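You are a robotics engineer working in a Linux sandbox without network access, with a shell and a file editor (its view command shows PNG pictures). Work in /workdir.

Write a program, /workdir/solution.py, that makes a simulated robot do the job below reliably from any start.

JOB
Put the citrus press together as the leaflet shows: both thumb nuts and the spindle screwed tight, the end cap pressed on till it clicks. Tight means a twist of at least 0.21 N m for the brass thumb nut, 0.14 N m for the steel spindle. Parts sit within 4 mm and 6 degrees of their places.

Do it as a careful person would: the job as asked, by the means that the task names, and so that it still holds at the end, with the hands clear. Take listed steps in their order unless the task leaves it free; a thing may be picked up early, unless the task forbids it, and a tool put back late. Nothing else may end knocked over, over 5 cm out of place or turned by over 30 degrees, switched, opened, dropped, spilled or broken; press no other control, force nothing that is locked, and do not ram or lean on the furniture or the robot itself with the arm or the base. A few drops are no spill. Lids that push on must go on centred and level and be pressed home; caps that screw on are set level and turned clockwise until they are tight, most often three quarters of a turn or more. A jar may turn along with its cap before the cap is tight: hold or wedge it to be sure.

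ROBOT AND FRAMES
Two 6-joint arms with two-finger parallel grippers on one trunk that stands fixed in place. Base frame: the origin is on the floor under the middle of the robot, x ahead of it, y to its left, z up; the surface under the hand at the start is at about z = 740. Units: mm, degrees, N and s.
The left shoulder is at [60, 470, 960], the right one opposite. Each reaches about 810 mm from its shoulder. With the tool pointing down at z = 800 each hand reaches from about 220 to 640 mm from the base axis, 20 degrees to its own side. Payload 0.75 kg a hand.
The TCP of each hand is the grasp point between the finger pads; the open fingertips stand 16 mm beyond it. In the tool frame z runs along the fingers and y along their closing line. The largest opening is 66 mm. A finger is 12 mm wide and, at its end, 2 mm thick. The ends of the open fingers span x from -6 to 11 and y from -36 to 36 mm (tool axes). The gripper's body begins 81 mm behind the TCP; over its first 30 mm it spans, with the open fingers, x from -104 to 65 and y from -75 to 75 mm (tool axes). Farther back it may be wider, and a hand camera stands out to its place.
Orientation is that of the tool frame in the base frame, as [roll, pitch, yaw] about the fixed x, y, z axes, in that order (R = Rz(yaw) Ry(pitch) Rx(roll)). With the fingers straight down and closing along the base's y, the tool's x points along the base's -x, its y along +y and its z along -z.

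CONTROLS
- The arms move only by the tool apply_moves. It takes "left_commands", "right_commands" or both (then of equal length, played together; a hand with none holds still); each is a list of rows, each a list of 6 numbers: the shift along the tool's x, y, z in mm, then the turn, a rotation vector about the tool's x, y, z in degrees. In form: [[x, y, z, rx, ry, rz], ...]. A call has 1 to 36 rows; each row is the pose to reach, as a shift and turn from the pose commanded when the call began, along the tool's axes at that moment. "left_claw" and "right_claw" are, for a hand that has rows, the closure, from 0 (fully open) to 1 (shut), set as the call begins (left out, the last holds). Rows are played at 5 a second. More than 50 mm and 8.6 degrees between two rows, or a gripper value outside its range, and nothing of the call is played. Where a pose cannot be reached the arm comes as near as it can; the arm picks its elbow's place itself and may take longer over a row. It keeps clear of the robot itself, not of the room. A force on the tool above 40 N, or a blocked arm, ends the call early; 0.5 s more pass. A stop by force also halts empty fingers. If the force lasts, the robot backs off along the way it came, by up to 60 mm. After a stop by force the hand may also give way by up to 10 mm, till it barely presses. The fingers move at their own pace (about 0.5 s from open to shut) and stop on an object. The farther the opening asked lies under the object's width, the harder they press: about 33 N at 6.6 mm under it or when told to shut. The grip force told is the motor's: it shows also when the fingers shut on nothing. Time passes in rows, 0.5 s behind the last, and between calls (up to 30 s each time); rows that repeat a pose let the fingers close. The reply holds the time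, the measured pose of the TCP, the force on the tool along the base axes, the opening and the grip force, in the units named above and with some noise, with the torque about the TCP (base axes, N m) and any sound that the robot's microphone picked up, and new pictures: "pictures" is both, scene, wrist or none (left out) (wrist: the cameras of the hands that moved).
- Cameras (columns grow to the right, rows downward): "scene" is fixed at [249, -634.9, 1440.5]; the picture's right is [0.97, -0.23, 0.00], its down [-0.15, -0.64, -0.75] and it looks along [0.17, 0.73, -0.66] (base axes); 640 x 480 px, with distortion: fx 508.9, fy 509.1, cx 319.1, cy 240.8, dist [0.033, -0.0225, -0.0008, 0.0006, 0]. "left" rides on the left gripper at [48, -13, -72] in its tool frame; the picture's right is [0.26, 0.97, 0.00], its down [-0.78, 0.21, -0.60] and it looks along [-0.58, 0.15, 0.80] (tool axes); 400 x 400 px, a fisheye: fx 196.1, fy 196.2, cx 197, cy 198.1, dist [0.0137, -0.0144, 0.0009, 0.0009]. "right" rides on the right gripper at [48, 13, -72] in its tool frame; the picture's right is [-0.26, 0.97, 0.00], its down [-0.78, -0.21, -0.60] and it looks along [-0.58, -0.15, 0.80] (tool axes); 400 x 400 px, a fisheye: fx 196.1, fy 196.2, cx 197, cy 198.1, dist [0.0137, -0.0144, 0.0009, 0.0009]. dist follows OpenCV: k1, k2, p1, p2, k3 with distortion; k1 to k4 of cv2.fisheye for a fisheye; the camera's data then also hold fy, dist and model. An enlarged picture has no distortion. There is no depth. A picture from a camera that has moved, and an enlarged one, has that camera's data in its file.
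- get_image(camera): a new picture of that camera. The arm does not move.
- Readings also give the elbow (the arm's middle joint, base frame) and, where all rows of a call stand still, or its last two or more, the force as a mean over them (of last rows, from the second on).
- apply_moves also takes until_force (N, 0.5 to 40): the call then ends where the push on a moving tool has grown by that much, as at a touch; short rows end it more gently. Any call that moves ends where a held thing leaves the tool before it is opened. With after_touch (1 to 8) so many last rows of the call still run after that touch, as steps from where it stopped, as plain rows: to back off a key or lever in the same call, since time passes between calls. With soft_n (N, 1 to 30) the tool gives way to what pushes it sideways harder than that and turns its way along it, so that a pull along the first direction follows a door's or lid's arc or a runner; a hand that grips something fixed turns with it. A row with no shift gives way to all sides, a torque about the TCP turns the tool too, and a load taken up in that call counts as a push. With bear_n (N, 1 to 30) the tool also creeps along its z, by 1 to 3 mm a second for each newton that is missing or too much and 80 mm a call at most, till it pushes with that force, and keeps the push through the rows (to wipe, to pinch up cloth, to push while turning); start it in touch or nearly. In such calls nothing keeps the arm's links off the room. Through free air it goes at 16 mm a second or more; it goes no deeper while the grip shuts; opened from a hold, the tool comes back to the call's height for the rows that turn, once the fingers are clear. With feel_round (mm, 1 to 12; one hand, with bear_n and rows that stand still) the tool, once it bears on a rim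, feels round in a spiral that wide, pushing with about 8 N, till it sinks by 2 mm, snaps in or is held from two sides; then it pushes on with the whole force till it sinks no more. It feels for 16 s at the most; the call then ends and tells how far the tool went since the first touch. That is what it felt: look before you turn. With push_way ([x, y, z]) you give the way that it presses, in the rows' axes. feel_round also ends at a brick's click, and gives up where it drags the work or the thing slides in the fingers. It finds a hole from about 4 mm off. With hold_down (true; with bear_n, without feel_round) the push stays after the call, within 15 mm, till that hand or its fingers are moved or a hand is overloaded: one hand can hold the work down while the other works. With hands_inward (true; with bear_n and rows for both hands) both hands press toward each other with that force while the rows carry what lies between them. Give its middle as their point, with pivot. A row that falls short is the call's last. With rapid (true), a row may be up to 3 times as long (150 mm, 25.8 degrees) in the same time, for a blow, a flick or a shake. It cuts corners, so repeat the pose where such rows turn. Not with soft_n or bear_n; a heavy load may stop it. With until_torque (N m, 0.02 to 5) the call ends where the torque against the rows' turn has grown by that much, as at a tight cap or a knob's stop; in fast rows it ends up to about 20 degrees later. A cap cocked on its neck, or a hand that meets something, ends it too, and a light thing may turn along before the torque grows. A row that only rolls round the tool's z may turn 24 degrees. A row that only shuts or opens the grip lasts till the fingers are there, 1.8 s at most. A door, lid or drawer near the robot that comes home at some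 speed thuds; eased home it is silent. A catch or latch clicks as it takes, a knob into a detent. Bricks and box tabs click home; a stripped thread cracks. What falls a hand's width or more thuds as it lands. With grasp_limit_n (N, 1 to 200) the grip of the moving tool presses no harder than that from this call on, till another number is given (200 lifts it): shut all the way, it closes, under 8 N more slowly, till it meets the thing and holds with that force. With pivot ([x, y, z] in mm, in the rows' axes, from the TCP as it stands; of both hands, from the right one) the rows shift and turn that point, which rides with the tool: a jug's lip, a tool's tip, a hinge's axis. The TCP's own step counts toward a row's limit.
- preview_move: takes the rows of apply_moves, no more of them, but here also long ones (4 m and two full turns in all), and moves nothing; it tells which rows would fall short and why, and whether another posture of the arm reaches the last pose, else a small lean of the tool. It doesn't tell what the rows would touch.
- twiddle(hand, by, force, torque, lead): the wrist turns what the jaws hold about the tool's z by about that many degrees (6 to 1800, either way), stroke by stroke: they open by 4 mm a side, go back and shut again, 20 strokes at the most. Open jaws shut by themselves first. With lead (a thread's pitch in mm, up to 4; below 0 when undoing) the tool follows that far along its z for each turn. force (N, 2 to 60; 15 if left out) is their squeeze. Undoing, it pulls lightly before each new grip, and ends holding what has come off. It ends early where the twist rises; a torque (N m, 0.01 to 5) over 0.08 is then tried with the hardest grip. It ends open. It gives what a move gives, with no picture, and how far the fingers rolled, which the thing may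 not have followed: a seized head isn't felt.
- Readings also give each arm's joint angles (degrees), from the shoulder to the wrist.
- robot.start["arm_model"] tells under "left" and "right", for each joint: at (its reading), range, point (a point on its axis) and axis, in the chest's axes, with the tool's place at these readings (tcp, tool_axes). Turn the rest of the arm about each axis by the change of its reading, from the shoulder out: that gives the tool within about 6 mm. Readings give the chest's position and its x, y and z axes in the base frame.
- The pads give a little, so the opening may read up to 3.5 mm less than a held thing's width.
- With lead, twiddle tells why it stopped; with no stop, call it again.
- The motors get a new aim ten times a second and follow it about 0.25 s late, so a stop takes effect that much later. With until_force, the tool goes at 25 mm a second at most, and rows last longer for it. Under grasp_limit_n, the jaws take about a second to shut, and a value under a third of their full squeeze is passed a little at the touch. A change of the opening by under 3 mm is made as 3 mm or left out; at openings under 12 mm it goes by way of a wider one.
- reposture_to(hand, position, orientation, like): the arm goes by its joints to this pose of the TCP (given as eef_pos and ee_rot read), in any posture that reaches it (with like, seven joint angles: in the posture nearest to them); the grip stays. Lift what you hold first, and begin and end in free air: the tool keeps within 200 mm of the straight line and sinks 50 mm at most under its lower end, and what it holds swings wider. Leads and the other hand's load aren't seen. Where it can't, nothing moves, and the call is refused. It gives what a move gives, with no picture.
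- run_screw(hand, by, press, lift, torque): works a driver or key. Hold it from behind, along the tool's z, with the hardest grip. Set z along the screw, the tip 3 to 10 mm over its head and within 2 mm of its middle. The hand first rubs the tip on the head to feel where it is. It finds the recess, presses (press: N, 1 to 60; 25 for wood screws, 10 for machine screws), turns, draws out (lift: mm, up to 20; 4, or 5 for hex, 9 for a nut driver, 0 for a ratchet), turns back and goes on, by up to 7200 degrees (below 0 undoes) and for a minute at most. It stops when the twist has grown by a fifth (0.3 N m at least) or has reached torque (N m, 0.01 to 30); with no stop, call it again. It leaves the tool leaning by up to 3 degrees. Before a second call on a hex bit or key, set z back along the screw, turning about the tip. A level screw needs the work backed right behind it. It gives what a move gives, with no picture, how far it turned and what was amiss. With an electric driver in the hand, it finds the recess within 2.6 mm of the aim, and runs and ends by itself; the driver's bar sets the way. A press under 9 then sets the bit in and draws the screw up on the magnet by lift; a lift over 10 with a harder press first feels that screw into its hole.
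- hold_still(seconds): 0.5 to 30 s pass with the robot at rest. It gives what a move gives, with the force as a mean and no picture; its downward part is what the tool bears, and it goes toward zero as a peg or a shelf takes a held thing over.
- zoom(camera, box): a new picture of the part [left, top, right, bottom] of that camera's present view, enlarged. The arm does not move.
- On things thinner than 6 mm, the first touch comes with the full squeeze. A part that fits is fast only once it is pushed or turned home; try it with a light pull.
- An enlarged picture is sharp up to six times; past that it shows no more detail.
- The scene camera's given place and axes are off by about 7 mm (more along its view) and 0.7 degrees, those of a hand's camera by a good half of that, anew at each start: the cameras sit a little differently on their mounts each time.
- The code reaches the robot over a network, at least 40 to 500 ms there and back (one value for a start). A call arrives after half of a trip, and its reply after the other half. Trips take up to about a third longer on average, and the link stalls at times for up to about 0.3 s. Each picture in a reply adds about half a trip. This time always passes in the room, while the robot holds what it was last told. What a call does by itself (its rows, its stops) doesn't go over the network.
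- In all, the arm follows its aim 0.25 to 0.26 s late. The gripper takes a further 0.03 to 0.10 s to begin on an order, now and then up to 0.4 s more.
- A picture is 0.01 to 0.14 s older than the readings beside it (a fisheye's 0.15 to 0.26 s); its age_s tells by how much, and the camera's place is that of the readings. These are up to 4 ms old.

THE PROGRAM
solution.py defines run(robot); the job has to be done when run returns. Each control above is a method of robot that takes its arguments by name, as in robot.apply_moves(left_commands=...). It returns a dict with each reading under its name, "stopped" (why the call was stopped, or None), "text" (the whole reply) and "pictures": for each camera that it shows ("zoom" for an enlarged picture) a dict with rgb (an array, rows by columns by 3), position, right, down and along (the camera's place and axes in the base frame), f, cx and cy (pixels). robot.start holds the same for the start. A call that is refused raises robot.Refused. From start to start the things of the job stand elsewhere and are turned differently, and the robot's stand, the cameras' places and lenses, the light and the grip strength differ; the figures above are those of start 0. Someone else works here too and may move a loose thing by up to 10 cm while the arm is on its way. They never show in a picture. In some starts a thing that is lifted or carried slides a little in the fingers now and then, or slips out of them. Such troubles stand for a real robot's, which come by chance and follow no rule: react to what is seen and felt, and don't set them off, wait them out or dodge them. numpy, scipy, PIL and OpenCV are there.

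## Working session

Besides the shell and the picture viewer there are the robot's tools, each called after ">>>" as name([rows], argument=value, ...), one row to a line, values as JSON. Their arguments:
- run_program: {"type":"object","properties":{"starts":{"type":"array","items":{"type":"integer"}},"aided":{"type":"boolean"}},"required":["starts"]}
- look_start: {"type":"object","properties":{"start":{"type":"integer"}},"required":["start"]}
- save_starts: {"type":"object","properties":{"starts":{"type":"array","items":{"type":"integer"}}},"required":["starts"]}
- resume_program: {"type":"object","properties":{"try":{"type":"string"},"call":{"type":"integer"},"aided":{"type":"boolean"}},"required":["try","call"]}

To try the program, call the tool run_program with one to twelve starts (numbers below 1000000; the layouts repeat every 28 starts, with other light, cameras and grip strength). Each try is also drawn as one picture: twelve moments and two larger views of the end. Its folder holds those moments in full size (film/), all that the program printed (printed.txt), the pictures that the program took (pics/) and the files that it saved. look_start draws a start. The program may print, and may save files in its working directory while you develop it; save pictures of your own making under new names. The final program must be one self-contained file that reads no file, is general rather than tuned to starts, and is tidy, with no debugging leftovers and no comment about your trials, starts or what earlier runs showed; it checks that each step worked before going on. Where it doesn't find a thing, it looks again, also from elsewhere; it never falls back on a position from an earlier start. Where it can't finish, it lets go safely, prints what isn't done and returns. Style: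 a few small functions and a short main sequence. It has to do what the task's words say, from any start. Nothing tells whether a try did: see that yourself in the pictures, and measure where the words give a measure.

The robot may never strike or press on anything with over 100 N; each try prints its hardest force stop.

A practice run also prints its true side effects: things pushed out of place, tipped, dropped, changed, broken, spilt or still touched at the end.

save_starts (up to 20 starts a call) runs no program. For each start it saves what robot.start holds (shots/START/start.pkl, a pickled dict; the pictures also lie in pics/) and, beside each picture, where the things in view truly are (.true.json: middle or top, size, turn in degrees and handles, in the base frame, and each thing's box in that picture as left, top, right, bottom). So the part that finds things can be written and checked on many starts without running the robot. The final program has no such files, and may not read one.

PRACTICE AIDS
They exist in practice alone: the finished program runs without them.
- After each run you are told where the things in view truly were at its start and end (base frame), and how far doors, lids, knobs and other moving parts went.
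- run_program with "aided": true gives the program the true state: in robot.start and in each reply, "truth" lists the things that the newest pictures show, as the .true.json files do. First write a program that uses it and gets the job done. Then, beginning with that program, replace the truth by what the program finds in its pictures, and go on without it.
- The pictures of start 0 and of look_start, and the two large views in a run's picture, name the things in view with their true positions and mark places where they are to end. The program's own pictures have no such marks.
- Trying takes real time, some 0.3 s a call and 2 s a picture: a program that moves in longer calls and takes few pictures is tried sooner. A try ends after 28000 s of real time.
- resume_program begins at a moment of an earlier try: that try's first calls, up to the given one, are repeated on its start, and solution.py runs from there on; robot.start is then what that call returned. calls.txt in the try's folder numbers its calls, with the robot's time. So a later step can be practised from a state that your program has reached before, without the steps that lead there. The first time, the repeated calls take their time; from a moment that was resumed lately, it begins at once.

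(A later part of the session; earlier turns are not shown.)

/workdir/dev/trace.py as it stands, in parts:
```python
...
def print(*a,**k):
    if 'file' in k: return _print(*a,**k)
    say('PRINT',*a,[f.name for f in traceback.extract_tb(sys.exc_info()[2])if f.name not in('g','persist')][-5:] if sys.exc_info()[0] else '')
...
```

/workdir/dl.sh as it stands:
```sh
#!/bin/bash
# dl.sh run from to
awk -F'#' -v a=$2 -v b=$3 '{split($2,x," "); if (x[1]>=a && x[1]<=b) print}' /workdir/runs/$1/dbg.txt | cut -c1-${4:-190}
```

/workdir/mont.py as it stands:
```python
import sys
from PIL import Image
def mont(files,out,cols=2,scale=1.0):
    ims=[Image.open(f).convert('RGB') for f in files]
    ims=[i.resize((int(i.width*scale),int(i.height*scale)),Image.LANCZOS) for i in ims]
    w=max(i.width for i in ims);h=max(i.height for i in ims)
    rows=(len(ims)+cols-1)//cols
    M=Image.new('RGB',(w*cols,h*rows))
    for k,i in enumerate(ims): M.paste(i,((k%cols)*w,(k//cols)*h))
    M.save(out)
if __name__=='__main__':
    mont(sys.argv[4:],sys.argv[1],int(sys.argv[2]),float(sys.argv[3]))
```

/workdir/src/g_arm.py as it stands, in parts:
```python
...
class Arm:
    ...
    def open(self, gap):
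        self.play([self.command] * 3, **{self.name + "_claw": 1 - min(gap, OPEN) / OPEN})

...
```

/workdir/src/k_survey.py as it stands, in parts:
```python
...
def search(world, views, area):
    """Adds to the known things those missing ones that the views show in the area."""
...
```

```bash
cd /workdir; for s in 12 6 7 8 11 17; do echo == $s; python3 - <<E
import re
out=[];full=False
for l in open('runs/032_start$s/dbg.txt'):
    m=re.search(r'ROLL (\S+) twist (\S+) lag (\S+) (\S+) (\S+)',l)
    if m:
        by,tw,lag,gap,f=map(float,m.groups())
        if by in(2,4) and (f>17 or full):
            if not full: out.append('\n   f%.0f:'%f)
            full=True;out.append('%d/%.1f'%(round(tw*100),gap) if 0 else '%d'%round(tw*100))
            last=gap
            continue
    if full: out.append('gap %.1f'%last)
    full=False
print(' '.join(out))
E
done; grep -i -A25 "truly\|went" runs/032_start12/printed.txt | head -40;  ./dl.sh 032_start12 1052 1076 150
```

```text
== 12

   f21: 3 8 19 17 22 22 25 20 20 18 8 13 11 13 15 -8 gap 27.6 
   f21: 13 10 8 14 14 22 22 29 29 24 19 8 12 13 13 19 -9 -6 10 -11 -11 -22 -11 13 gap 19.6 
   f21: 19 10 3 10 23 28 27 21 24 24 9 4 16 9 -4 5 gap 26.2 
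   f21: 16 15 13 12 4 6 17 18 23 16 14 17 10 9 -2 10 21 15 12 16 11 7 12 10 18 12 gap 29.0 
   f20: 14 18 15 11 5 6 13 17 20 22 21 14 6 7 10 -4 3 2 -12 -10 24 12 11 12 18 gap 20.3 
   f22: 17 13 13 9 4 6 15 15 19 17 18 14 12 8 1 20 19 19 23 23 20 15 5 7 16 9 gap 28.7 
   f21: 17 25 26 19 22 20 7 11 14 14 15 -6 1 3 gap 26.9 
   f21: 18 16 20 24 23 18 16 6 12 16 18 18 -2 3 12 0 -11 -7 -11 -12 gap 19.9 
   f21: 14 16 26 33 gap 28.7 
   f21: 11 17 14 16 16 15 15 14 4 13 17 18 22 23 25 25 24 23 21 18 16 17 9 10 16 gap 25.9
== 6

   f33: 16 16 16 20 13 16 22 26 30 25 31 34 gap 28.7 
   f33: 9 20 24 28 25 24 17 12 16 21 27 29 27 29 34 gap 28.4 
   f33: 15 20 20 7 18 21 22 22 25 24 27 gap 25.8
== 7

   f33: 19 25 31 31 33 gap 28.3 
   f33: 1 12 19 19 22 28 31 27 32 gap 28.3 
   f33: 17 18 22 16 19 23 21 24 20 29 gap 25.5
== 8

   f25: 13 17 20 19 20 19 16 15 9 13 18 23 31 26 26 23 22 20 17 10 13 19 26 32 gap 28.7 
   f25: 19 18 11 11 16 10 18 23 27 32 gap 28.7 
   f25: 3 7 12 15 18 20 18 23 25 26 gap 25.8
== 11

   f33: 15 20 23 24 33 gap 28.5 
   f33: 13 16 23 23 26 30 31 36 gap 28.5 
   f33: 12 16 15 17 18 23 22 24 23 32 gap 25.5
== 17

   f28: 15 18 21 18 16 2 17 21 23 28 34 gap 28.6 
   f28: 11 15 6 16 27 28 30 32 gap 28.8 
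   f28: 16 20 20 23 21 21 27 gap 25.8
1874.5 #1052     go l by [ 0.8 -1.5 -4. ] err [ 0.5  0.3 -1.3] 0.29 F [-2.  1.  1.] 
1875.8 #1053     go l by [-0.5 -0.3  1.3] err [-0.1 -0.1  0.3] 0.14 F [ 5. -6.  1.] 
1878.9 #1054   ROLL 2 twist -0.02 lag 0.5 29.4 12.6 [2.2, -3.3, 0.1]
1880.4 #1055   ROLL 20 twist 0.04 lag 0.6 29.4 12.7 [5.9, -4.5, 0.6]
1881.9 #1056   ROLL 20 twist 0.09 lag 0.7 29.0 11.7 [7.5, -5.3, 0.4]
1884.6 #1058   look l r36 base 0.78 n30 s0.5; bridge 0.85 n188 s4.1; nut 0.91 n208 s2.1; plate 0.77 n156 s2.1
1884.6 #1059   look r r36 base 0.87 n43 s0.8; bridge 0.85 n287 s1.2; nut 0.84 n104 s1.7; plate 0.45 n231 s1.0
1884.6 #1059   AT [-58.01   0.36 221.34] tilt 1.0 base [379.23  91.46]
1888.1 #1060     go l by [ 0.3 -2.2  0.1] err [ 0.8 -0.7  0.8] 0.25 F [-3.  3.  0.] 
1889.4 #1061     go l by [-0.8  0.7 -0.8] err [-0.   1.  -3.4] 0.24 F [ 4. -5.  1.] 
1890.7 #1062     go l by [ 0.  -1.   3.4] err [-0.1  0.8 -1.1] 0.17 F [ 1. -1. -2.] 
1892.1 #1063     go l by [ 0.1 -0.8  1.1] err [0.3 0.4 0.2] 0.06 F [ 1. -0. -1.] 
1895.3 #1064   ROLL 2 twist 0.03 lag 1.0 28.7 21.0 [4.6, -2.8, 0.0]
1896.8 #1065   ROLL 4 twist 0.08 lag 0.7 28.7 22.1 [3.6, -3.0, 0.8]
1898.3 #1066   ROLL 4 twist 0.19 lag 1.7 28.7 20.8 [3.3, -1.9, -1.9]
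1899.8 #1067   ROLL 2 twist 0.17 lag 1.9 28.7 20.9 [2.1, -1.9, -2.0]
1901.3 #1068   ROLL 2 twist 0.22 lag 1.9 28.7 21.0 [1.6, -1.9, 0.0]
1902.8 #1069   ROLL 2 twist 0.22 lag 2.0 28.7 20.7 [3.6, -3.5, -0.4]
1904.3 #1070   ROLL 2 twist 0.25 lag 2.3 29.0 21.4 [3.0, -2.7, -0.1]
1905.9 #1071   ROLL 2 twist 0.20 lag 2.0 28.7 20.4 [1.2, -0.7, -3.3]
1907.4 #1072   ROLL 2 twist 0.20 lag 1.7 29.0 20.8 [-0.2, -1.0, -2.7]
1909.0 #1073   ROLL 2 twist 0.18 lag 1.7 29.0 21.0 [2.0, -2.2, -1.8]
1910.5 #1074   ROLL 2 twist 0.08 lag 0.9 28.7 20.9 [2.4, -3.8, -1.1]
1912.0 #1075   ROLL 4 twist 0.13 lag 1.2 28.3 21.1 [4.4, -4.8, 0.4]
1913.6 #1076   ROLL 2 twist 0.11 lag 1.3 28.3 20.9 [4.3, -3.9, 0.0]
```

```bash
cd /workdir; cat runs/032_start12/printed.txt | head; ./dl.sh 032_start6 560 640 175 | grep -v "follow\|cal " | head -90
```

```text
 807.1 #560   look l r91 base 0.63 n71 s0.9; sleeve 1.00 n27 s1.0; bracket 0.94 n96 s1.3; bridge 1.00 n31 s0.5; plate 0.78 n312 s1.8
 807.1 #560   held gap 55.1 in hand [ 0.97 -0.32  2.35 -1.12  0.3  -0.  ]
 812.7 #562   look r r32 base 0.84 n206 s0.4; plate 0.45 n262 s4.4
 812.7 #563   look r r32 base 0.81 n175 s0.5; plate 0.48 n264 s0.6
 812.7 #564   look l r32 X plate 0.27 n462 s3.3
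 812.7 #565   look l r32 base 0.48 n89 s2.4; X plate 0.22 n223 s2.8
 812.7 #566   look l r91 base 0.76 n26 s0.8; X plate 0.31 n271 s2.3
 812.7 #567   look l r105 base 0.78 n26 s0.7; plate 0.74 n299 s2.4
 817.6 #568     go l by [  2.2   0.8 -14.9] err [ 3.1  2.  -1.8] 0.64 F [ 2. -1.  0.] 
 817.6 #569   look r r32 base 0.86 n189 s0.5; plate 0.49 n299 s3.3
 817.6 #570   look r r32 base 0.85 n160 s0.4; plate 0.50 n302 s0.8
 817.6 #571   look l r32 X plate 0.83 n492 s5.5
 817.6 #572   look l r32 base 0.89 n20 s1.4; plate 0.73 n188 s1.9
 820.4 #573     go l by [-7.5 -2.3 -1.9] err [-0.2  1.2 -2.7] 0.64 F [ 5. -4. -0.] 
 821.5 #574     go l by [ 0.2 -1.2  2.7] err [ 0.8  0.2 -0.4] 0.20 F [-0.  1. -4.] 
 823.2 #575     go l by [ -0.8  -0.2 -10.6] err [ 0.   0.5 -1.6] 0.22 F [ 6. -5. -1.] T
 823.2 #576   look r r32 base 0.76 n149 s0.4; plate 0.51 n311 s0.7
 823.2 #577   look r r32 base 0.82 n133 s0.5; plate 0.48 n312 s1.1
 823.2 #578   look l r32 base 0.47 n34 s0.1; plate 0.86 n471 s4.8
 823.2 #579   look l r32 base 0.81 n55 s1.5; plate 0.48 n189 s1.1
 823.2 #579  gate 235 press plate offset [ 0.16 -8.18  0.61] [ 0.08 -0.11 -8.26]
 826.6 #580     go l by [  0.   -0.1 -13.2] err [-2.3 -0.9 -2.7] 0.42 F [-1.  0. -2.] T
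 826.6 #581   look r r32 base 0.72 n131 s0.6; plate 0.49 n289 s1.4
 826.6 #582   look r r32 base 0.71 n143 s1.7; plate 0.46 n298 s1.0
 826.6 #583   look l r32 base 0.49 n57 s1.3; plate 0.85 n428 s2.7
 826.6 #584   look l r32 base 0.65 n69 s1.4; plate 0.56 n179 s2.0
 830.0 #585     go l by [ 0.6 -0.8  0.2] err [ 0.6 -1.2 -0.6] 0.25 F [-1.  2. -2.] 
 831.1 #586     go l by [-0.6  1.2  0.6] err [ 0.1 -0.  -2.2] 0.01 F [ 5. -6. -0.] 
 832.6 #587     go l by [-0.1  0.  -8.8] err [-0.1  0.2  8.3] 0.78 F [ 1.  0. 15.] T
 832.6 #587  WIGGLE press plate offset [0.09 8.59 0.78] [ 0.04 -0.07  8.36]
 838.5 #588     go l by [ 0.1 -0.2 -8.3] err [ 0.5 -0.3  8.5] 1.30 F [ 7. -5.  5.] T
 838.5 #588  wiggled press plate offset [1.08 8.8  1.3 ] [-0.06 -0.99  8.52]
 838.5 #589   look r r32 base 0.70 n130 s1.7; plate 0.51 n292 s0.4
 838.5 #590   look r r32 base 0.66 n130 s1.1; plate 0.52 n304 s1.0
 838.5 #591   look l r32 base 0.54 n63 s1.0; plate 0.78 n432 s2.5
 838.5 #592   look l r32 base 0.57 n55 s1.5; plate 0.56 n174 s1.1
 842.3 #593     go l by [-1.3 -0.8  5.5] err [-1.4  0.6 -0.8] 0.10 F [-4.  4. -4.] T
 842.3 #594   look r r32 base 0.69 n152 s0.8; plate 0.53 n288 s0.7
 842.3 #595   look r r32 base 0.70 n151 s1.5; plate 0.49 n291 s1.8
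 842.3 #596   look l r32 base 0.56 n54 s0.8; plate 0.77 n417 s2.1
 842.3 #597   look l r32 base 0.65 n62 s2.1; plate 0.55 n175 s1.1
 845.6 #598     go l by [-0.4 -1.2 -2.3] err [-1.1 -1.1  0.7] 0.14 F [-4.  2. -1.] 
 846.7 #599     go l by [ 1.1  1.1 -0.7] err [-0.6 -0.7 -1.3] 0.26 F [-3.  2. -2.] 
 847.8 #600     go l by [0.6 0.7 1.3] err [-0.5 -0.8 -1.2] 0.33 F [ 3. -3. -2.] 
 849.4 #601     go l by [ 0.5  0.8 -9.8] err [-0.6 -0.3  8.6] 1.03 F [ 1. -2. 10.] T
 849.4 #601  WIGGLE press plate offset [0.78 9.06 1.03] [-0.77  0.06  8.64]
 855.4 #602     go l by [ 0.6  0.3 -8.6] err [ 0.7 -1.5  8.5] 1.17 F [ 6. -4.  4.] T
 855.4 #602  wiggled press plate offset [2.22 8.77 1.14] [-1.02 -1.68  8.57]
 855.4 #603   look r r32 base 0.68 n128 s1.7; plate 0.57 n292 s0.8
 855.4 #604   look r r32 base 0.71 n132 s1.2; plate 0.47 n305 s0.7
 855.4 #605   look l r32 base 0.52 n61 s1.3; plate 0.81 n413 s4.0
 855.4 #606   look l r32 base 0.65 n56 s1.7; plate 0.54 n172 s1.2
 859.0 #607     go l by [-1.2  0.2  4.8] err [-0.8 -0.8  0.8] 0.26 F [-5.  3. -4.] T
 859.0 #608   look r r32 base 0.70 n159 s1.2; plate 0.49 n292 s0.6
 859.0 #609   look r r32 base 0.68 n157 s1.4; plate 0.50 n299 s0.5
 859.0 #610   look l r32 base 0.62 n51 s1.2; plate 0.87 n428 s2.8
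 859.0 #611   look l r32 base 0.71 n64 s1.5; plate 0.45 n180 s1.1
 862.6 #612     go l by [-0.5 -0.7 -3.7] err [-2.4 -0.  -1.3] 0.35 F [ 2. -1.  1.] 
 863.7 #613     go l by [2.4 0.  1.3] err [-0.9 -0.5 -0.1] 0.20 F [-5.  4. -4.] 
 864.7 #614     go l by [0.9 0.5 0.1] err [ 1.  -1.5 -0.2] 0.39 F [ 0. -2. -1.] 
 865.8 #615     go l by [-1.   1.5  0.2] err [-1.8 -0.1 -1.5] 0.23 F [ 5. -5. -2.] 
 867.5 #616     go l by [ 1.8  0.1 -9.5] err [-0.  -1.1  8.9] 0.91 F [-1.  0. 15.] T
 867.5 #616  WIGGLE press plate offset [1.47 9.03 0.86] [-0.99 -0.78  8.88]
 873.4 #617     go l by [ 0.   1.1 -8.9] err [ 1.  -1.9  9. ] 1.17 F [ 6. -5.  5.] T
 873.4 #617  wiggled press plate offset [2.55 9.26 1.17] [-1.23 -2.23  9.06]
 873.4 #618   look r r32 base 0.70 n133 s1.3; plate 0.52 n296 s0.7
 873.4 #619   look r r32 base 0.67 n133 s1.1; plate 0.56 n314 s0.7
 873.4 #620   look l r32 base 0.58 n65 s1.1; plate 0.83 n410 s2.2
 873.4 #621   look l r32 base 0.67 n53 s1.9; plate 0.51 n175 s1.1
 877.1 #622     go l by [-1.9  0.7  5.4] err [-0.2 -1.5 -0.7] 0.43 F [-6.  4. -4.] T
 877.1 #623   look r r32 base 0.68 n150 s0.6; plate 0.49 n292 s0.8
 877.1 #624   look r r32 base 0.64 n153 s0.7; plate 0.51 n305 s0.5
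 877.1 #625   look l r32 base 0.58 n51 s1.3; plate 0.84 n413 s2.0
 877.1 #626   look l r32 base 0.65 n64 s1.9; plate 0.47 n180 s1.1
 880.5 #627     go l by [-1.2 -0.  -2.8] err [ 0.5 -1.7 -0.1] 0.31 F [-1.  1. -2.] 
 881.6 #628     go l by [-0.5  1.7  0.1] err [-1.8 -0.5 -0.3] 0.44 F [ 6. -7. -1.] 
 882.7 #629     go l by [1.8 0.5 0.3] err [-1.3 -0.9 -0.6] 0.05 F [ 6. -6. -1.] 
 883.7 #630     go l by [1.3 0.9 0.6] err [-1.3 -0.9 -0.7] 0.07 F [-0. -2. -4.] 
 885.4 #631     go l by [  1.3   0.9 -10.3] err [-1.3 -0.7  9. ] 1.04 F [-2.  0. 13.] T
 885.4 #631  WIGGLE press plate offset [1.52 9.2  1.  ] [-1.33  0.46  9.01]
 891.3 #632     go l by [ 1.3  0.7 -9. ] err [ 0.4 -1.8  9. ] 1.37 F [ 7. -6.  4.] T
 891.3 #632  wiggled press plate offset [2.45 9.22 1.33] [-1.4  -1.64  8.99]
 891.3 #633   look r r32 base 0.65 n134 s1.4; plate 0.48 n300 s0.7
 891.3 #634   look r r32 base 0.70 n136 s1.2; plate 0.50 n313 s0.5
 891.3 #635   look l r32 base 0.54 n64 s1.2; plate 0.84 n411 s1.9
 891.3 #636   look l r32 base 0.63 n59 s1.6; plate 0.50 n170 s1.2
 895.0 #637     go l by [-1.3  0.5  5.4] err [-1.1 -1.3  0.9] 0.37 F [-6.  3. -5.] T
 895.0 #637 PRINT Trouble: the press plate does not go in ['put_in', 'pass_gate']
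 896.5 #638     go l by [ 0.  0. 15.] err [-0.3  0.4  1. ] 0.20 F [ 0. -1. -5.] 
 897.9 #639     go l by [-1.1 -7.3 29.6] err [-1.1  0.2  0.6] 0.26 F [ 1.  0. -4.] 
```

```bash
cd /workdir/runs/032_start6; python3 ../../mont.py /tmp/m.png 4 1 v056{2,3,4,5}.jpg v0589.jpg v059{0,1,2}.jpg v0560.jpg v0567.jpg v0571.jpg v0572.jpg
```

```text
(no output)
```

View /tmp/m.png

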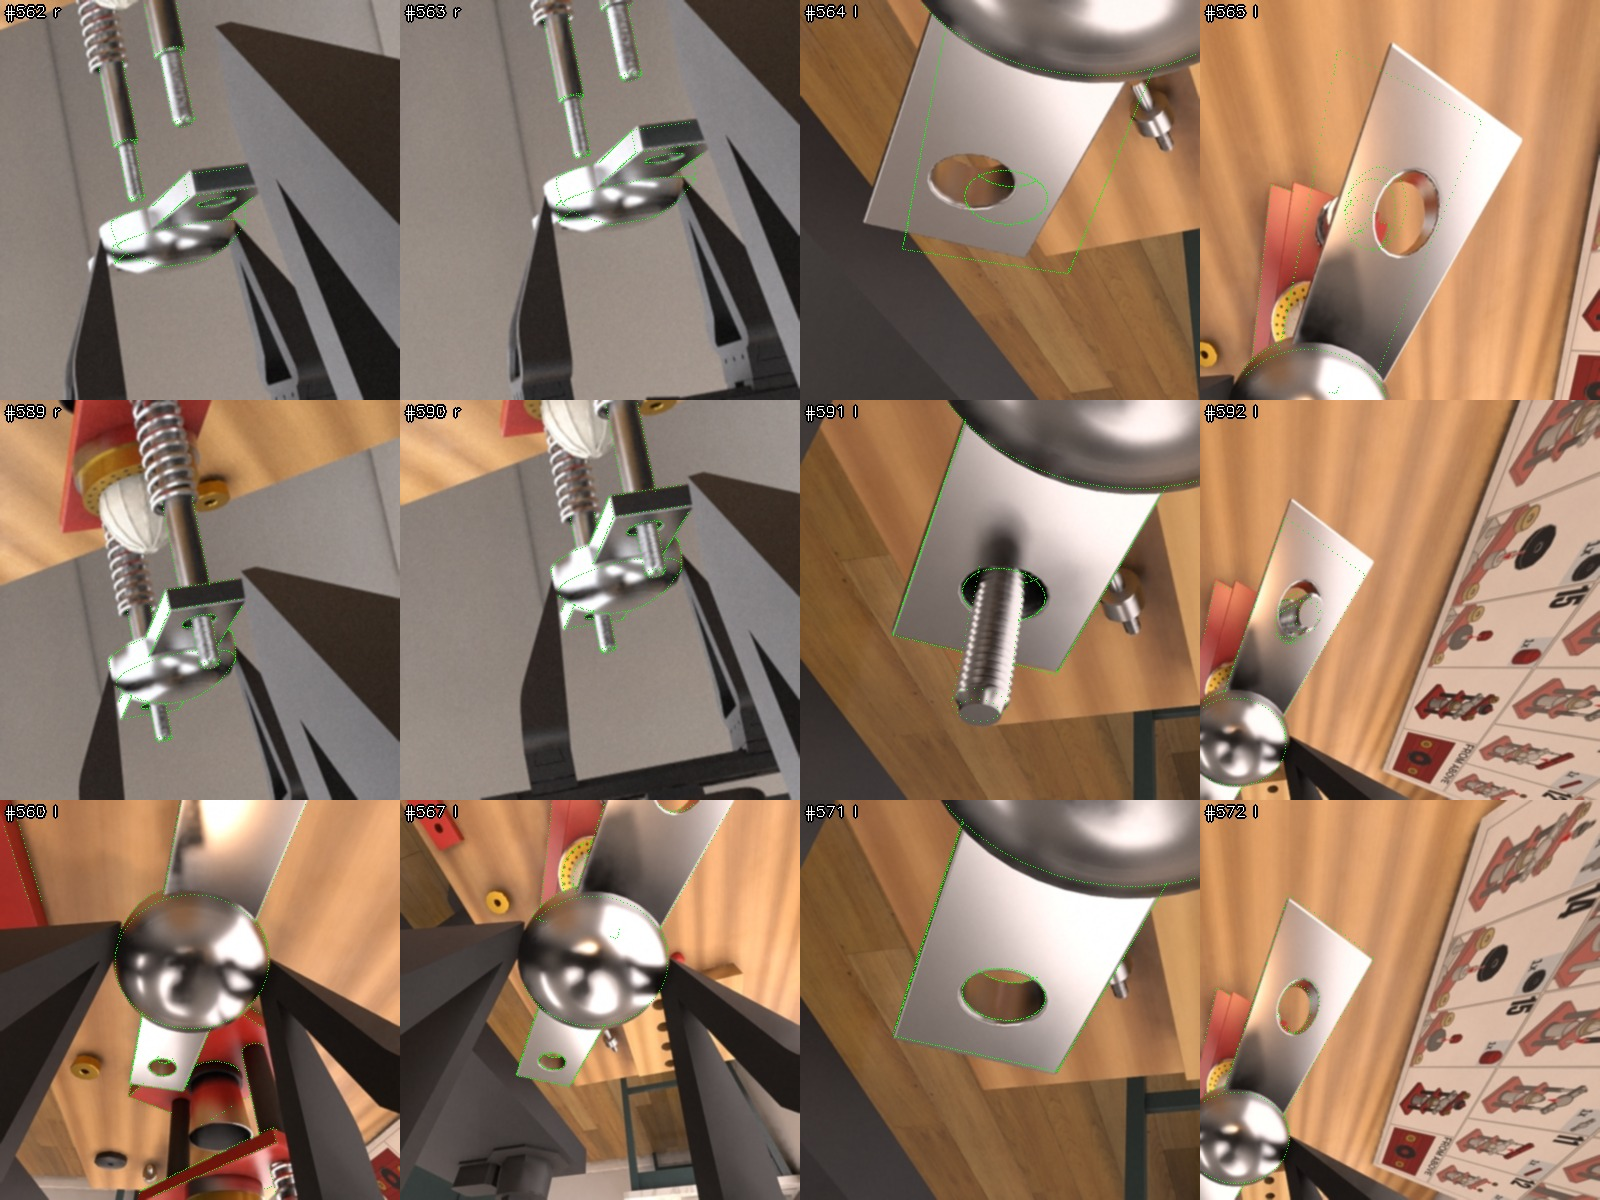

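```bash
cd /workdir; ./dl.sh 032_start7 470 500 165 | grep -v "follow\|cal " | head -40; ./dl.sh 032_start7 1555 1579 165 | grep -v "follow\|cal "; cd runs/032_start7; ls v048* v049* v156* v157* | tr '\n' ' '
```

```text
 735.1 #470   look l r51 dish 0.75 n395 s0.5
 736.6 #471     go l by [-0.8  1.8 -1. ] err [ 0.3  0.4 -0.9] 0.17 F [-2. -0.  1.] 
 738.1 #472     go l by [ -0.3  -0.4 -19.2] err [-0.4  0.3 -0.3] 0.41 F [-3.  1.  2.] 
 741.3 #474     go l by [ 0.  0. 15.] err [ 0.4 -0.1 -0. ] 0.17 F [ 2.  0. -4.] 
 743.0 #475     go l by [-0.5 -0.1 76.8] err [ 0.4  1.2 -0.3] 0.57 F [ 0. -0. -3.] 
 743.0 #476   look l r51 dish 0.74 n335 s0.8
 743.0 #476   held gap 56.3 in hand [ 0.88  0.14 -0.03 -0.21 -0.71 -0.21]
 755.5 #480   look r r39 base 0.75 n214 s1.1; dish 0.71 n143 s1.1
 755.5 #481   look l r39 base 0.59 n297 s1.5; dish 0.74 n539 s2.4
 761.6 #482     go l by [  -4.5    3.1 -233.5] err [0.6 0.6 0.5] 0.54 F [-0.  1.  2.] 
 761.6 #483   look r r39 base 0.79 n479 s2.4; dish 0.84 n75 s1.7
 761.6 #484   look l r39 base 0.62 n258 s2.2; dish 0.74 n550 s3.6
 763.8 #485     go l by [-5.2 -0.2 -5.2] err [1.2 1.5 1.1] 0.26 F [ 1. -0.  0.] 
 764.9 #486     go l by [-1.2 -1.5 -1.1] err [ 0.3  1.7 -0.4] 0.40 F [-2.  3.  1.] 
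 766.0 #487     go l by [-0.3 -1.8  0.4] err [ 0.5  1.7 -0.2] 0.14 F [-1.  2.  2.] 
 767.1 #488     go l by [-0.5 -1.7  0.2] err [ 0.1  0.8 -0. ] 0.24 F [-2.  3.  0.] 
 768.8 #489     go l by [ -0.1  -0.8 -11. ] err [ 1.3 -0.   5.2] 0.77 F [-14.   7.  14.] T
 768.8 #489  WIGGLE drip dish offset [1.45 5.29 0.69] [ 0.23 -1.43  5.29]
 774.5 #490     go l by [-1.3  0.1 -5.2] err [0.6 0.2 3.6] 0.39 F [ 2. -0. -0.] T
 774.5 #490  wiggled drip dish offset [0.79 3.63 0.39] [ 0.31 -0.73  3.63]
 774.5 #491   look r r39 base 0.82 n415 s1.5; dish 0.76 n69 s1.6
 774.5 #492   look l r39 base 0.58 n249 s1.4; dish 0.65 n534 s4.0
 777.3 #493     go l by [-2.6 -0.3  9.4] err [-1.9  0.1  1.3] 0.27 F [-1. -0. -3.] T
 777.3 #494   look r r39 base 0.79 n478 s1.3; dish 0.81 n66 s1.3
 777.3 #495   look l r39 base 0.64 n138 s1.9; dish 0.66 n540 s4.4
 779.5 #496     go l by [-1.9  0.3 -4.6] err [-1.2 -0.8 -0.1] 0.40 F [-0. -0.  0.] 
 780.6 #497     go l by [1.2 0.8 0.1] err [-0.3  1.4 -0.8] 0.32 F [-2.  3.  1.] 
 781.7 #498     go l by [ 0.3 -1.4  0.8] err [ 0.4  0.5 -0.8] 0.36 F [-2.  2.  1.] 
 783.4 #499     go l by [ -0.4  -0.6 -10.2] err [0.4 0.  4.5] 0.83 F [-13.   8.  13.] T
 783.4 #499  WIGGLE drip dish offset [0.64 4.59 0.81] [ 0.26 -0.59  4.59]
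 789.2 #500     go l by [-0.4  0.  -4.5] err [0.4 0.  3.9] 0.42 F [ 1. -1.  0.] T
 789.2 #500  wiggled drip dish offset [0.53 3.95 0.4 ] [ 0.16 -0.5   3.95]
2476.5 #1555     go l by [ 0.2  1.2 76.3] err [ 2.  -0.6 -0.2] 0.52 F [-0. -0. -4.] 
2476.5 #1556   look l r49 handwheel 0.71 n204 s1.3
2476.5 #1556   held gap 53.9 in hand [ 1.42 -0.15  0.67 -0.41 -2.17  0.2 ]
2481.2 #1558   look r r37 base 0.75 n42 s0.8; handwheel 0.68 n109 s1.6; nut 0.88 n60 s0.5; nut 0.85 n112 s0.3; spindle 0.70 n126 s0.6
2481.2 #1559   look l r37 handwheel 0.70 n303 s2.4; nut 0.68 n44 s2.7; spindle 0.56 n124 s2.6
2483.5 #1560     go l by [ 1.1 -1.5 -3.9] err [ 0.6  0.5 -1. ] 0.16 F [ 5. -3.  0.] 
2483.5 #1561   look r r37 base 0.71 n45 s0.5; handwheel 0.66 n110 s1.3; nut 0.87 n58 s0.6; nut 0.82 n114 s0.5; spindle 0.71 n124 s0.6
2483.5 #1562   look l r37 handwheel 0.68 n297 s2.8; nut 0.57 n47 s0.9; spindle 0.59 n128 s1.7
2485.8 #1563     go l by [-0.9 -0.9 -2.1] err [ 0.2 -0.   1.6] 0.40 F [ 1. -0.  1.] 
2487.7 #1564     go l by [ -0.2  -0.  -12.6] err [-0.5 -0.2 -0.5] 0.28 F [-0. -0.  1.] T
2487.7 #1565   look r r37 base 0.81 n51 s0.6; handwheel 0.61 n112 s1.2; bridge 0.86 n177 s0.8; nut 0.84 n53 s0.6; nut 0.84 n111 s0.2; spindle 0.76 n94 s0.6
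2487.7 #1566   look l r37 handwheel 0.71 n294 s3.4; bridge 0.85 n191 s2.2; spindle 0.60 n51 s1.0
2487.7 #1566  gate 260.7 handwheel offset [ 0.5  -8.19  0.26] [ 0.31 -0.4  -8.19]
2490.2 #1567     go l by [-0.3 -0.2 -9.3] err [-1.  -0.1 -0.2] 0.33 F [-0.  0.  1.] T
2491.7 #1568     go l by [ 1.   0.1 -8.8] err [-0.2 -0.4  4.1] 0.63 F [-3.  3. 12.] T
2491.7 #1569   look r r37 base 0.73 n47 s0.5; handwheel 0.64 n97 s1.6; bridge 0.88 n179 s0.7; nut 0.77 n111 s0.4; spindle 0.62 n52 s0.7
2491.7 #1570   look l r37 handwheel 0.67 n274 s2.9; bridge 0.74 n159 s2.4; nut 0.72 n26 s0.9; spindle 0.52 n61 s1.0
2497.4 #1572     go l by [ 0.  0. 25.] err [ 0.4 -0.   0.2] 0.10 F [ 0. -1. -2.] 
2498.5 #1573     go l by [-0.7  0.3  8.1] err [-0.  -0.   0.5] 0.37 F [-4.  1. -1.] 
2501.2 #1575   look l r51 base 0.77 n71 s0.9; handwheel 0.62 n253 s2.4; bridge 0.71 n262 s1.3; nut 0.82 n98 s1.1; nut 0.81 n132 s1.3; spindle 0.44 n84 s0.6; plate 0.
2501.2 #1576   look r r51 base 0.71 n53 s0.7; X handwheel 0.33 n128 s1.2; bridge 0.86 n151 s0.5; nut 0.79 n106 s0.7; spindle 0.61 n49 s0.3; plate 0.56 n263 s1.4
2501.2 #1577   look l r51 base 0.91 n58 s1.1; handwheel 0.57 n254 s0.7; bridge 0.72 n262 s1.5; nut 0.80 n91 s0.7; nut 0.84 n145 s1.1; spindle 0.48 n78 s0.6; plate 0.
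2501.2 #1578   look r r51 base 0.77 n54 s0.6; X handwheel 0.32 n128 s1.4; bridge 0.88 n163 s0.5; nut 0.80 n107 s0.7; spindle 0.52 n59 s0.3; plate 0.56 n271 s1.6
2501.2 #1578 PRINT Trouble: the handwheel does not sit in its place ['put_in', 'release', 'inspect']
v0480.jpg v0481.jpg v0483.jpg v0484.jpg v0491.jpg v0492.jpg v0494.jpg v0495.jpg v1561.jpg v1562.jpg v1565.jpg v1566.jpg v1569.jpg v1570.jpg v1575.jpg v1576.jpg v1577.jpg v1578.jpg 
```

```bash
cd /workdir/runs/032_start7; python3 ../../mont.py /tmp/m.png 4 1 v048{3,4}.jpg v049{1,2}.jpg v1569.jpg v1570.jpg v1575.jpg v1576.jpg; grep -n "handwheel" dbg.txt | tail -22 | cut -c1-150; grep "#16[0-3][0-9] base" dbg.txt | cut -c1-600
```

```text
1412:2586.0 #1673   look l r37 handwheel 0.76 n324 s1.9; bridge 0.94 n105 s2.3; nut 0.86 n37 s0.9; nut 0.98 n15 s1.3; spindle 0.40 n17 s0.3
1413:2586.0 #1673  gate 260.7 handwheel offset [ 0.85 -3.69  0.23] [ 0.84 -0.11 -3.69]
1416:2590.7 #1676   look r r37 base 0.78 n46 s0.8; handwheel 0.59 n84 s1.0; bridge 0.88 n171 s1.1; nut 0.77 n111 s0.8; spindle 0.62 n47 s0.5
1418:2590.7 #1677   look l r37 handwheel 0.76 n307 s2.2; bridge 0.87 n73 s1.7; nut 0.84 n54 s0.5; spindle 0.49 n73 s2.4
1421:2600.5 #1682   look l r51 base 0.92 n61 s0.9; handwheel 0.57 n224 s1.3; bridge 0.72 n269 s1.9; nut 0.84 n105 s1.0; nut 0.84 n146 s0.9; spindle 0.
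1422:2600.5 #1683   look r r51 base 0.73 n55 s0.8; X handwheel 0.36 n132 s1.1; bridge 0.84 n179 s0.6; nut 0.81 n114 s0.7; spindle 0.57 n49 s0.6; plate
1423:2600.5 #1683 DONE handwheel offset [0.79 0.92 3.12] [ 0.57 -0.55  0.92]
1424:2600.5 #1683 CHECKPOINT handwheel
1439:2626.4 #1699   look r r30 base 0.80 n38 s0.6; X handwheel 0.39 n132 s1.4; cap 0.62 n46 s0.5; nut 0.80 n113 s0.3; spindle 0.68 n46 s0.4
1441:2626.4 #1700   look l r30 handwheel 0.86 n198 s2.4; cap 0.65 n174 s1.0; nut 0.83 n46 s0.2; spindle 0.53 n83 s1.4
1445:2631.8 #1704   look r r30 base 0.76 n52 s0.5; X handwheel 0.40 n126 s1.3; cap 0.62 n46 s0.9; bridge 0.86 n180 s0.6; nut 0.82 n112 s0.7; spindle 0
1447:2631.8 #1705   look l r30 X handwheel 0.69 n263 s5.3; cap 0.62 n167 s1.0; nut 0.96 n17 s0.6
1450:2634.4 #1707   look r r30 base 0.76 n53 s0.5; X handwheel 0.44 n117 s1.2; cap 0.63 n41 s0.3; bridge 0.87 n172 s0.4; nut 0.81 n111 s0.7; spindle 0
1452:2634.4 #1708   look l r30 handwheel 0.61 n258 s4.5; cap 0.60 n152 s0.7
1456:2643.6 #1713   look l r28 handwheel 0.56 n204 s0.7; cap 0.56 n90 s0.4; nut 0.82 n96 s0.9; nut 0.90 n53 s0.5; spindle 0.66 n48 s1.0
1457:2643.6 #1714   look r r28 base 0.76 n53 s0.8; X handwheel 0.43 n118 s1.4; cap 0.58 n65 s0.6; nut 0.80 n112 s0.5; spindle 0.62 n22 s0.9
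1460:2649.0 #1717   look l r31 X handwheel 0.83 n278 s6.1; cap 0.77 n228 s1.3; bridge 0.84 n44 s2.2
1461:2649.0 #1718   look r r31 base 0.75 n46 s0.9; handwheel 0.47 n117 s1.2; cap 0.61 n63 s0.6; bridge 0.86 n179 s0.7; nut 0.77 n112 s0.7; spindle 0.5
1465:2653.3 #1721   look l r31 X handwheel 0.81 n201 s7.0; cap 0.69 n103 s1.7; bridge 0.97 n41 s1.9
1466:2653.3 #1722   look r r31 base 0.77 n56 s2.2; handwheel 0.48 n124 s1.1; cap 0.63 n64 s1.0; bridge 0.86 n185 s0.7; nut 0.81 n112 s0.7; spindle 0.5
1474:2677.9 #1735   look l r28 base 0.83 n41 s1.1; handwheel 0.54 n209 s1.0; cap 0.55 n90 s0.8; nut 0.79 n89 s1.3; nut 0.83 n141 s0.4; spindle 0.68 n4
1475:2677.9 #1736   look r r28 base 0.76 n55 s0.7; X handwheel 0.42 n120 s0.7; cap 0.67 n52 s0.4; nut 0.80 n113 s0.6; spindle 0.51 n30 s0.6
```

View /tmp/m.png

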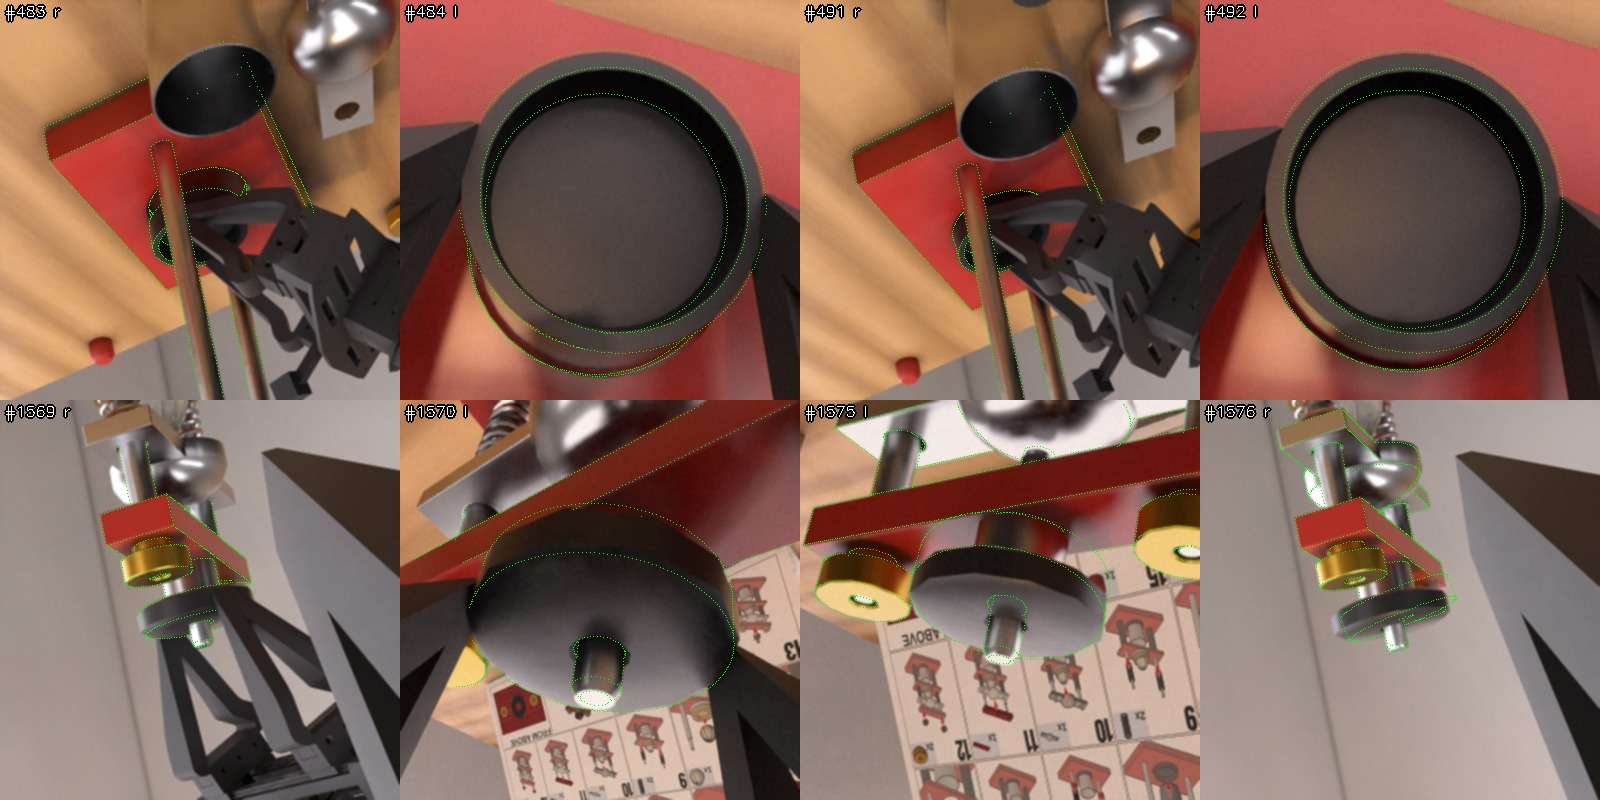

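```bash
cd /workdir; ./dl.sh 032_start12 1850 1864 165 | grep -v "cal "; ./dl.sh 032_start9 650 662 165; cd runs; python3 ../mont.py /tmp/m.png 4 1 $(ls 032_start12/v18[56]*.jpg | awk -F'v' '$2+0>1852 && $2+0<1864' | tail -2) $(ls 032_start9/v06[56]*.jpg | awk -F'v' '$2+0>650 && $2+0<662' | tail -2)
```

```text
3088.6 #1850   look r r48 spindle 0.59 n253 s1.7
3091.3 #1851     go r by [  0.7   5.4 -64.1] err [-3.9 -2.  -7.9] 0.72 F [-8. -5.  2.] 
3091.3 #1852   look r r48 spindle 0.75 n236 s1.5
3093.4 #1853     go r by [3.2 3.5 8.8] err [-3.6 -1.5 -7.5] 0.72 F [-8. -5.  1.] 
3094.7 #1854     go r by [3.6 1.5 7.5] err [-3.5 -1.4 -7.5] 0.73 F [-2. -1.  0.] 
3096.0 #1855     go r by [3.5 1.4 7.5] err [-3.  -2.3 -7.9] 0.78 F [3. 2. 1.] 
3097.3 #1856     go r by [3.  2.3 7.9] err [-2.9 -1.7 -7.7] 0.66 F [-0. -1. -0.] 
3098.7 #1857     go r by [2.9 1.7 7.7] err [-2.2 -2.6 -8.4] 0.72 F [-1. -1.  2.] 
3100.2 #1858     go r by [  2.2   2.6 -11.4] err [-0.2 -2.  -4.2] 0.19 F [2. 1. 1.] 
3101.6 #1859     go r by [0.2 2.  4.2] err [-2.6 -2.8 -7.6] 0.78 F [-8. -4.  1.] 
3103.1 #1860     go r by [2.6 2.8 7.6] err [-3.  -3.1 -9.6] 1.12 F [ 8.  4. -1.] 
3104.6 #1861     go r by [3.  3.1 9.6] err [-1.7 -1.9 -2.6] 0.25 F [ 3.  2. -3.] 
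3105.9 #1862     go r by [1.7 1.9 2.6] err [-2.  -2.7 -5.6] 0.50 F [2. 1. 1.] 
3107.8 #1863 PRINT Trouble: the fingers shut to 0.0 mm on the spindle ['fetch', 'set_down', 'pick', 'grasp', 'shut']
1053.9 #650   look r r91 rack 0.49 n24 s1.3; bracket 0.89 n402 s0.6; bridge 0.95 n109 s0.5
1055.7 #651     go r by [ 1.4  0.4 -5. ] err [-1.3 -0.3  4.8] 0.39 F [-3. -2.  0.] 
1056.9 #652     go r by [ 1.3  0.3 -4.8] err [0.3 0.8 5.9] 0.26 F [-4. -3.  2.] 
1058.0 #653     go r by [-0.3 -0.8 -5.9] err [-1.1 -1.5  3.2] 0.24 F [1. 2. 1.] 
1059.2 #654     go r by [ 1.1  1.5 -3.2] err [-1.3 -0.2  3.5] 0.51 F [-3. -2.  0.] 
1060.4 #655     go r by [ 1.3  0.2 -3.5] err [-0.  -0.   4.4] 0.25 F [-3. -3.  1.] 
1062.0 #656     go r by [  0.    0.  -19.3] err [0.4 0.1 5.6] 0.15 F [-4. -3.  1.] 
1063.2 #657     go r by [-0.4 -0.1 -5.6] err [0.6 0.6 5.6] 0.26 F [ 1. -0.  1.] 
1064.4 #658     go r by [-0.6 -0.6 -5.6] err [-0.6 -0.4  4.1] 0.16 F [ 0. -0.  1.] 
1065.6 #659     go r by [ 0.6  0.4 -4.1] err [-0.2 -0.7  4.4] 0.11 F [-2. -3.  1.] 
1066.8 #660     go r by [ 0.2  0.7 -4.4] err [0.2 1.4 5.3] 0.59 F [-3. -4.  0.] 
1067.8 #661 apply_moves STOPPED stopped in row 1 (right hand): the force on the tool passed its limit at 40 N (the readings are from after the stop); the commanded p
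1067.8 #661 PRINT Trouble: stopped in row 1 (right hand): the force on the tool passed its limit at 40 N (the readings are from after the stop); the commanded pose iTraceback (most recent call last):
  File "/workdir/runs/../mont.py", line 12, in <module>
    mont(sys.argv[4:],sys.argv[1],int(sys.argv[2]),float(sys.argv[3]))
    ~~~~^^^^^^^^^^^^^^^^^^^^^^^^^^^^^^^^^^^^^^^^^^^^^^^^^^^^^^^^^^^^^^
  File "/workdir/runs/../mont.py", line 6, in mont
    w=max(i.width for i in ims);h=max(i.height for i in ims)
ValueError: max() iterable argument is empty
```

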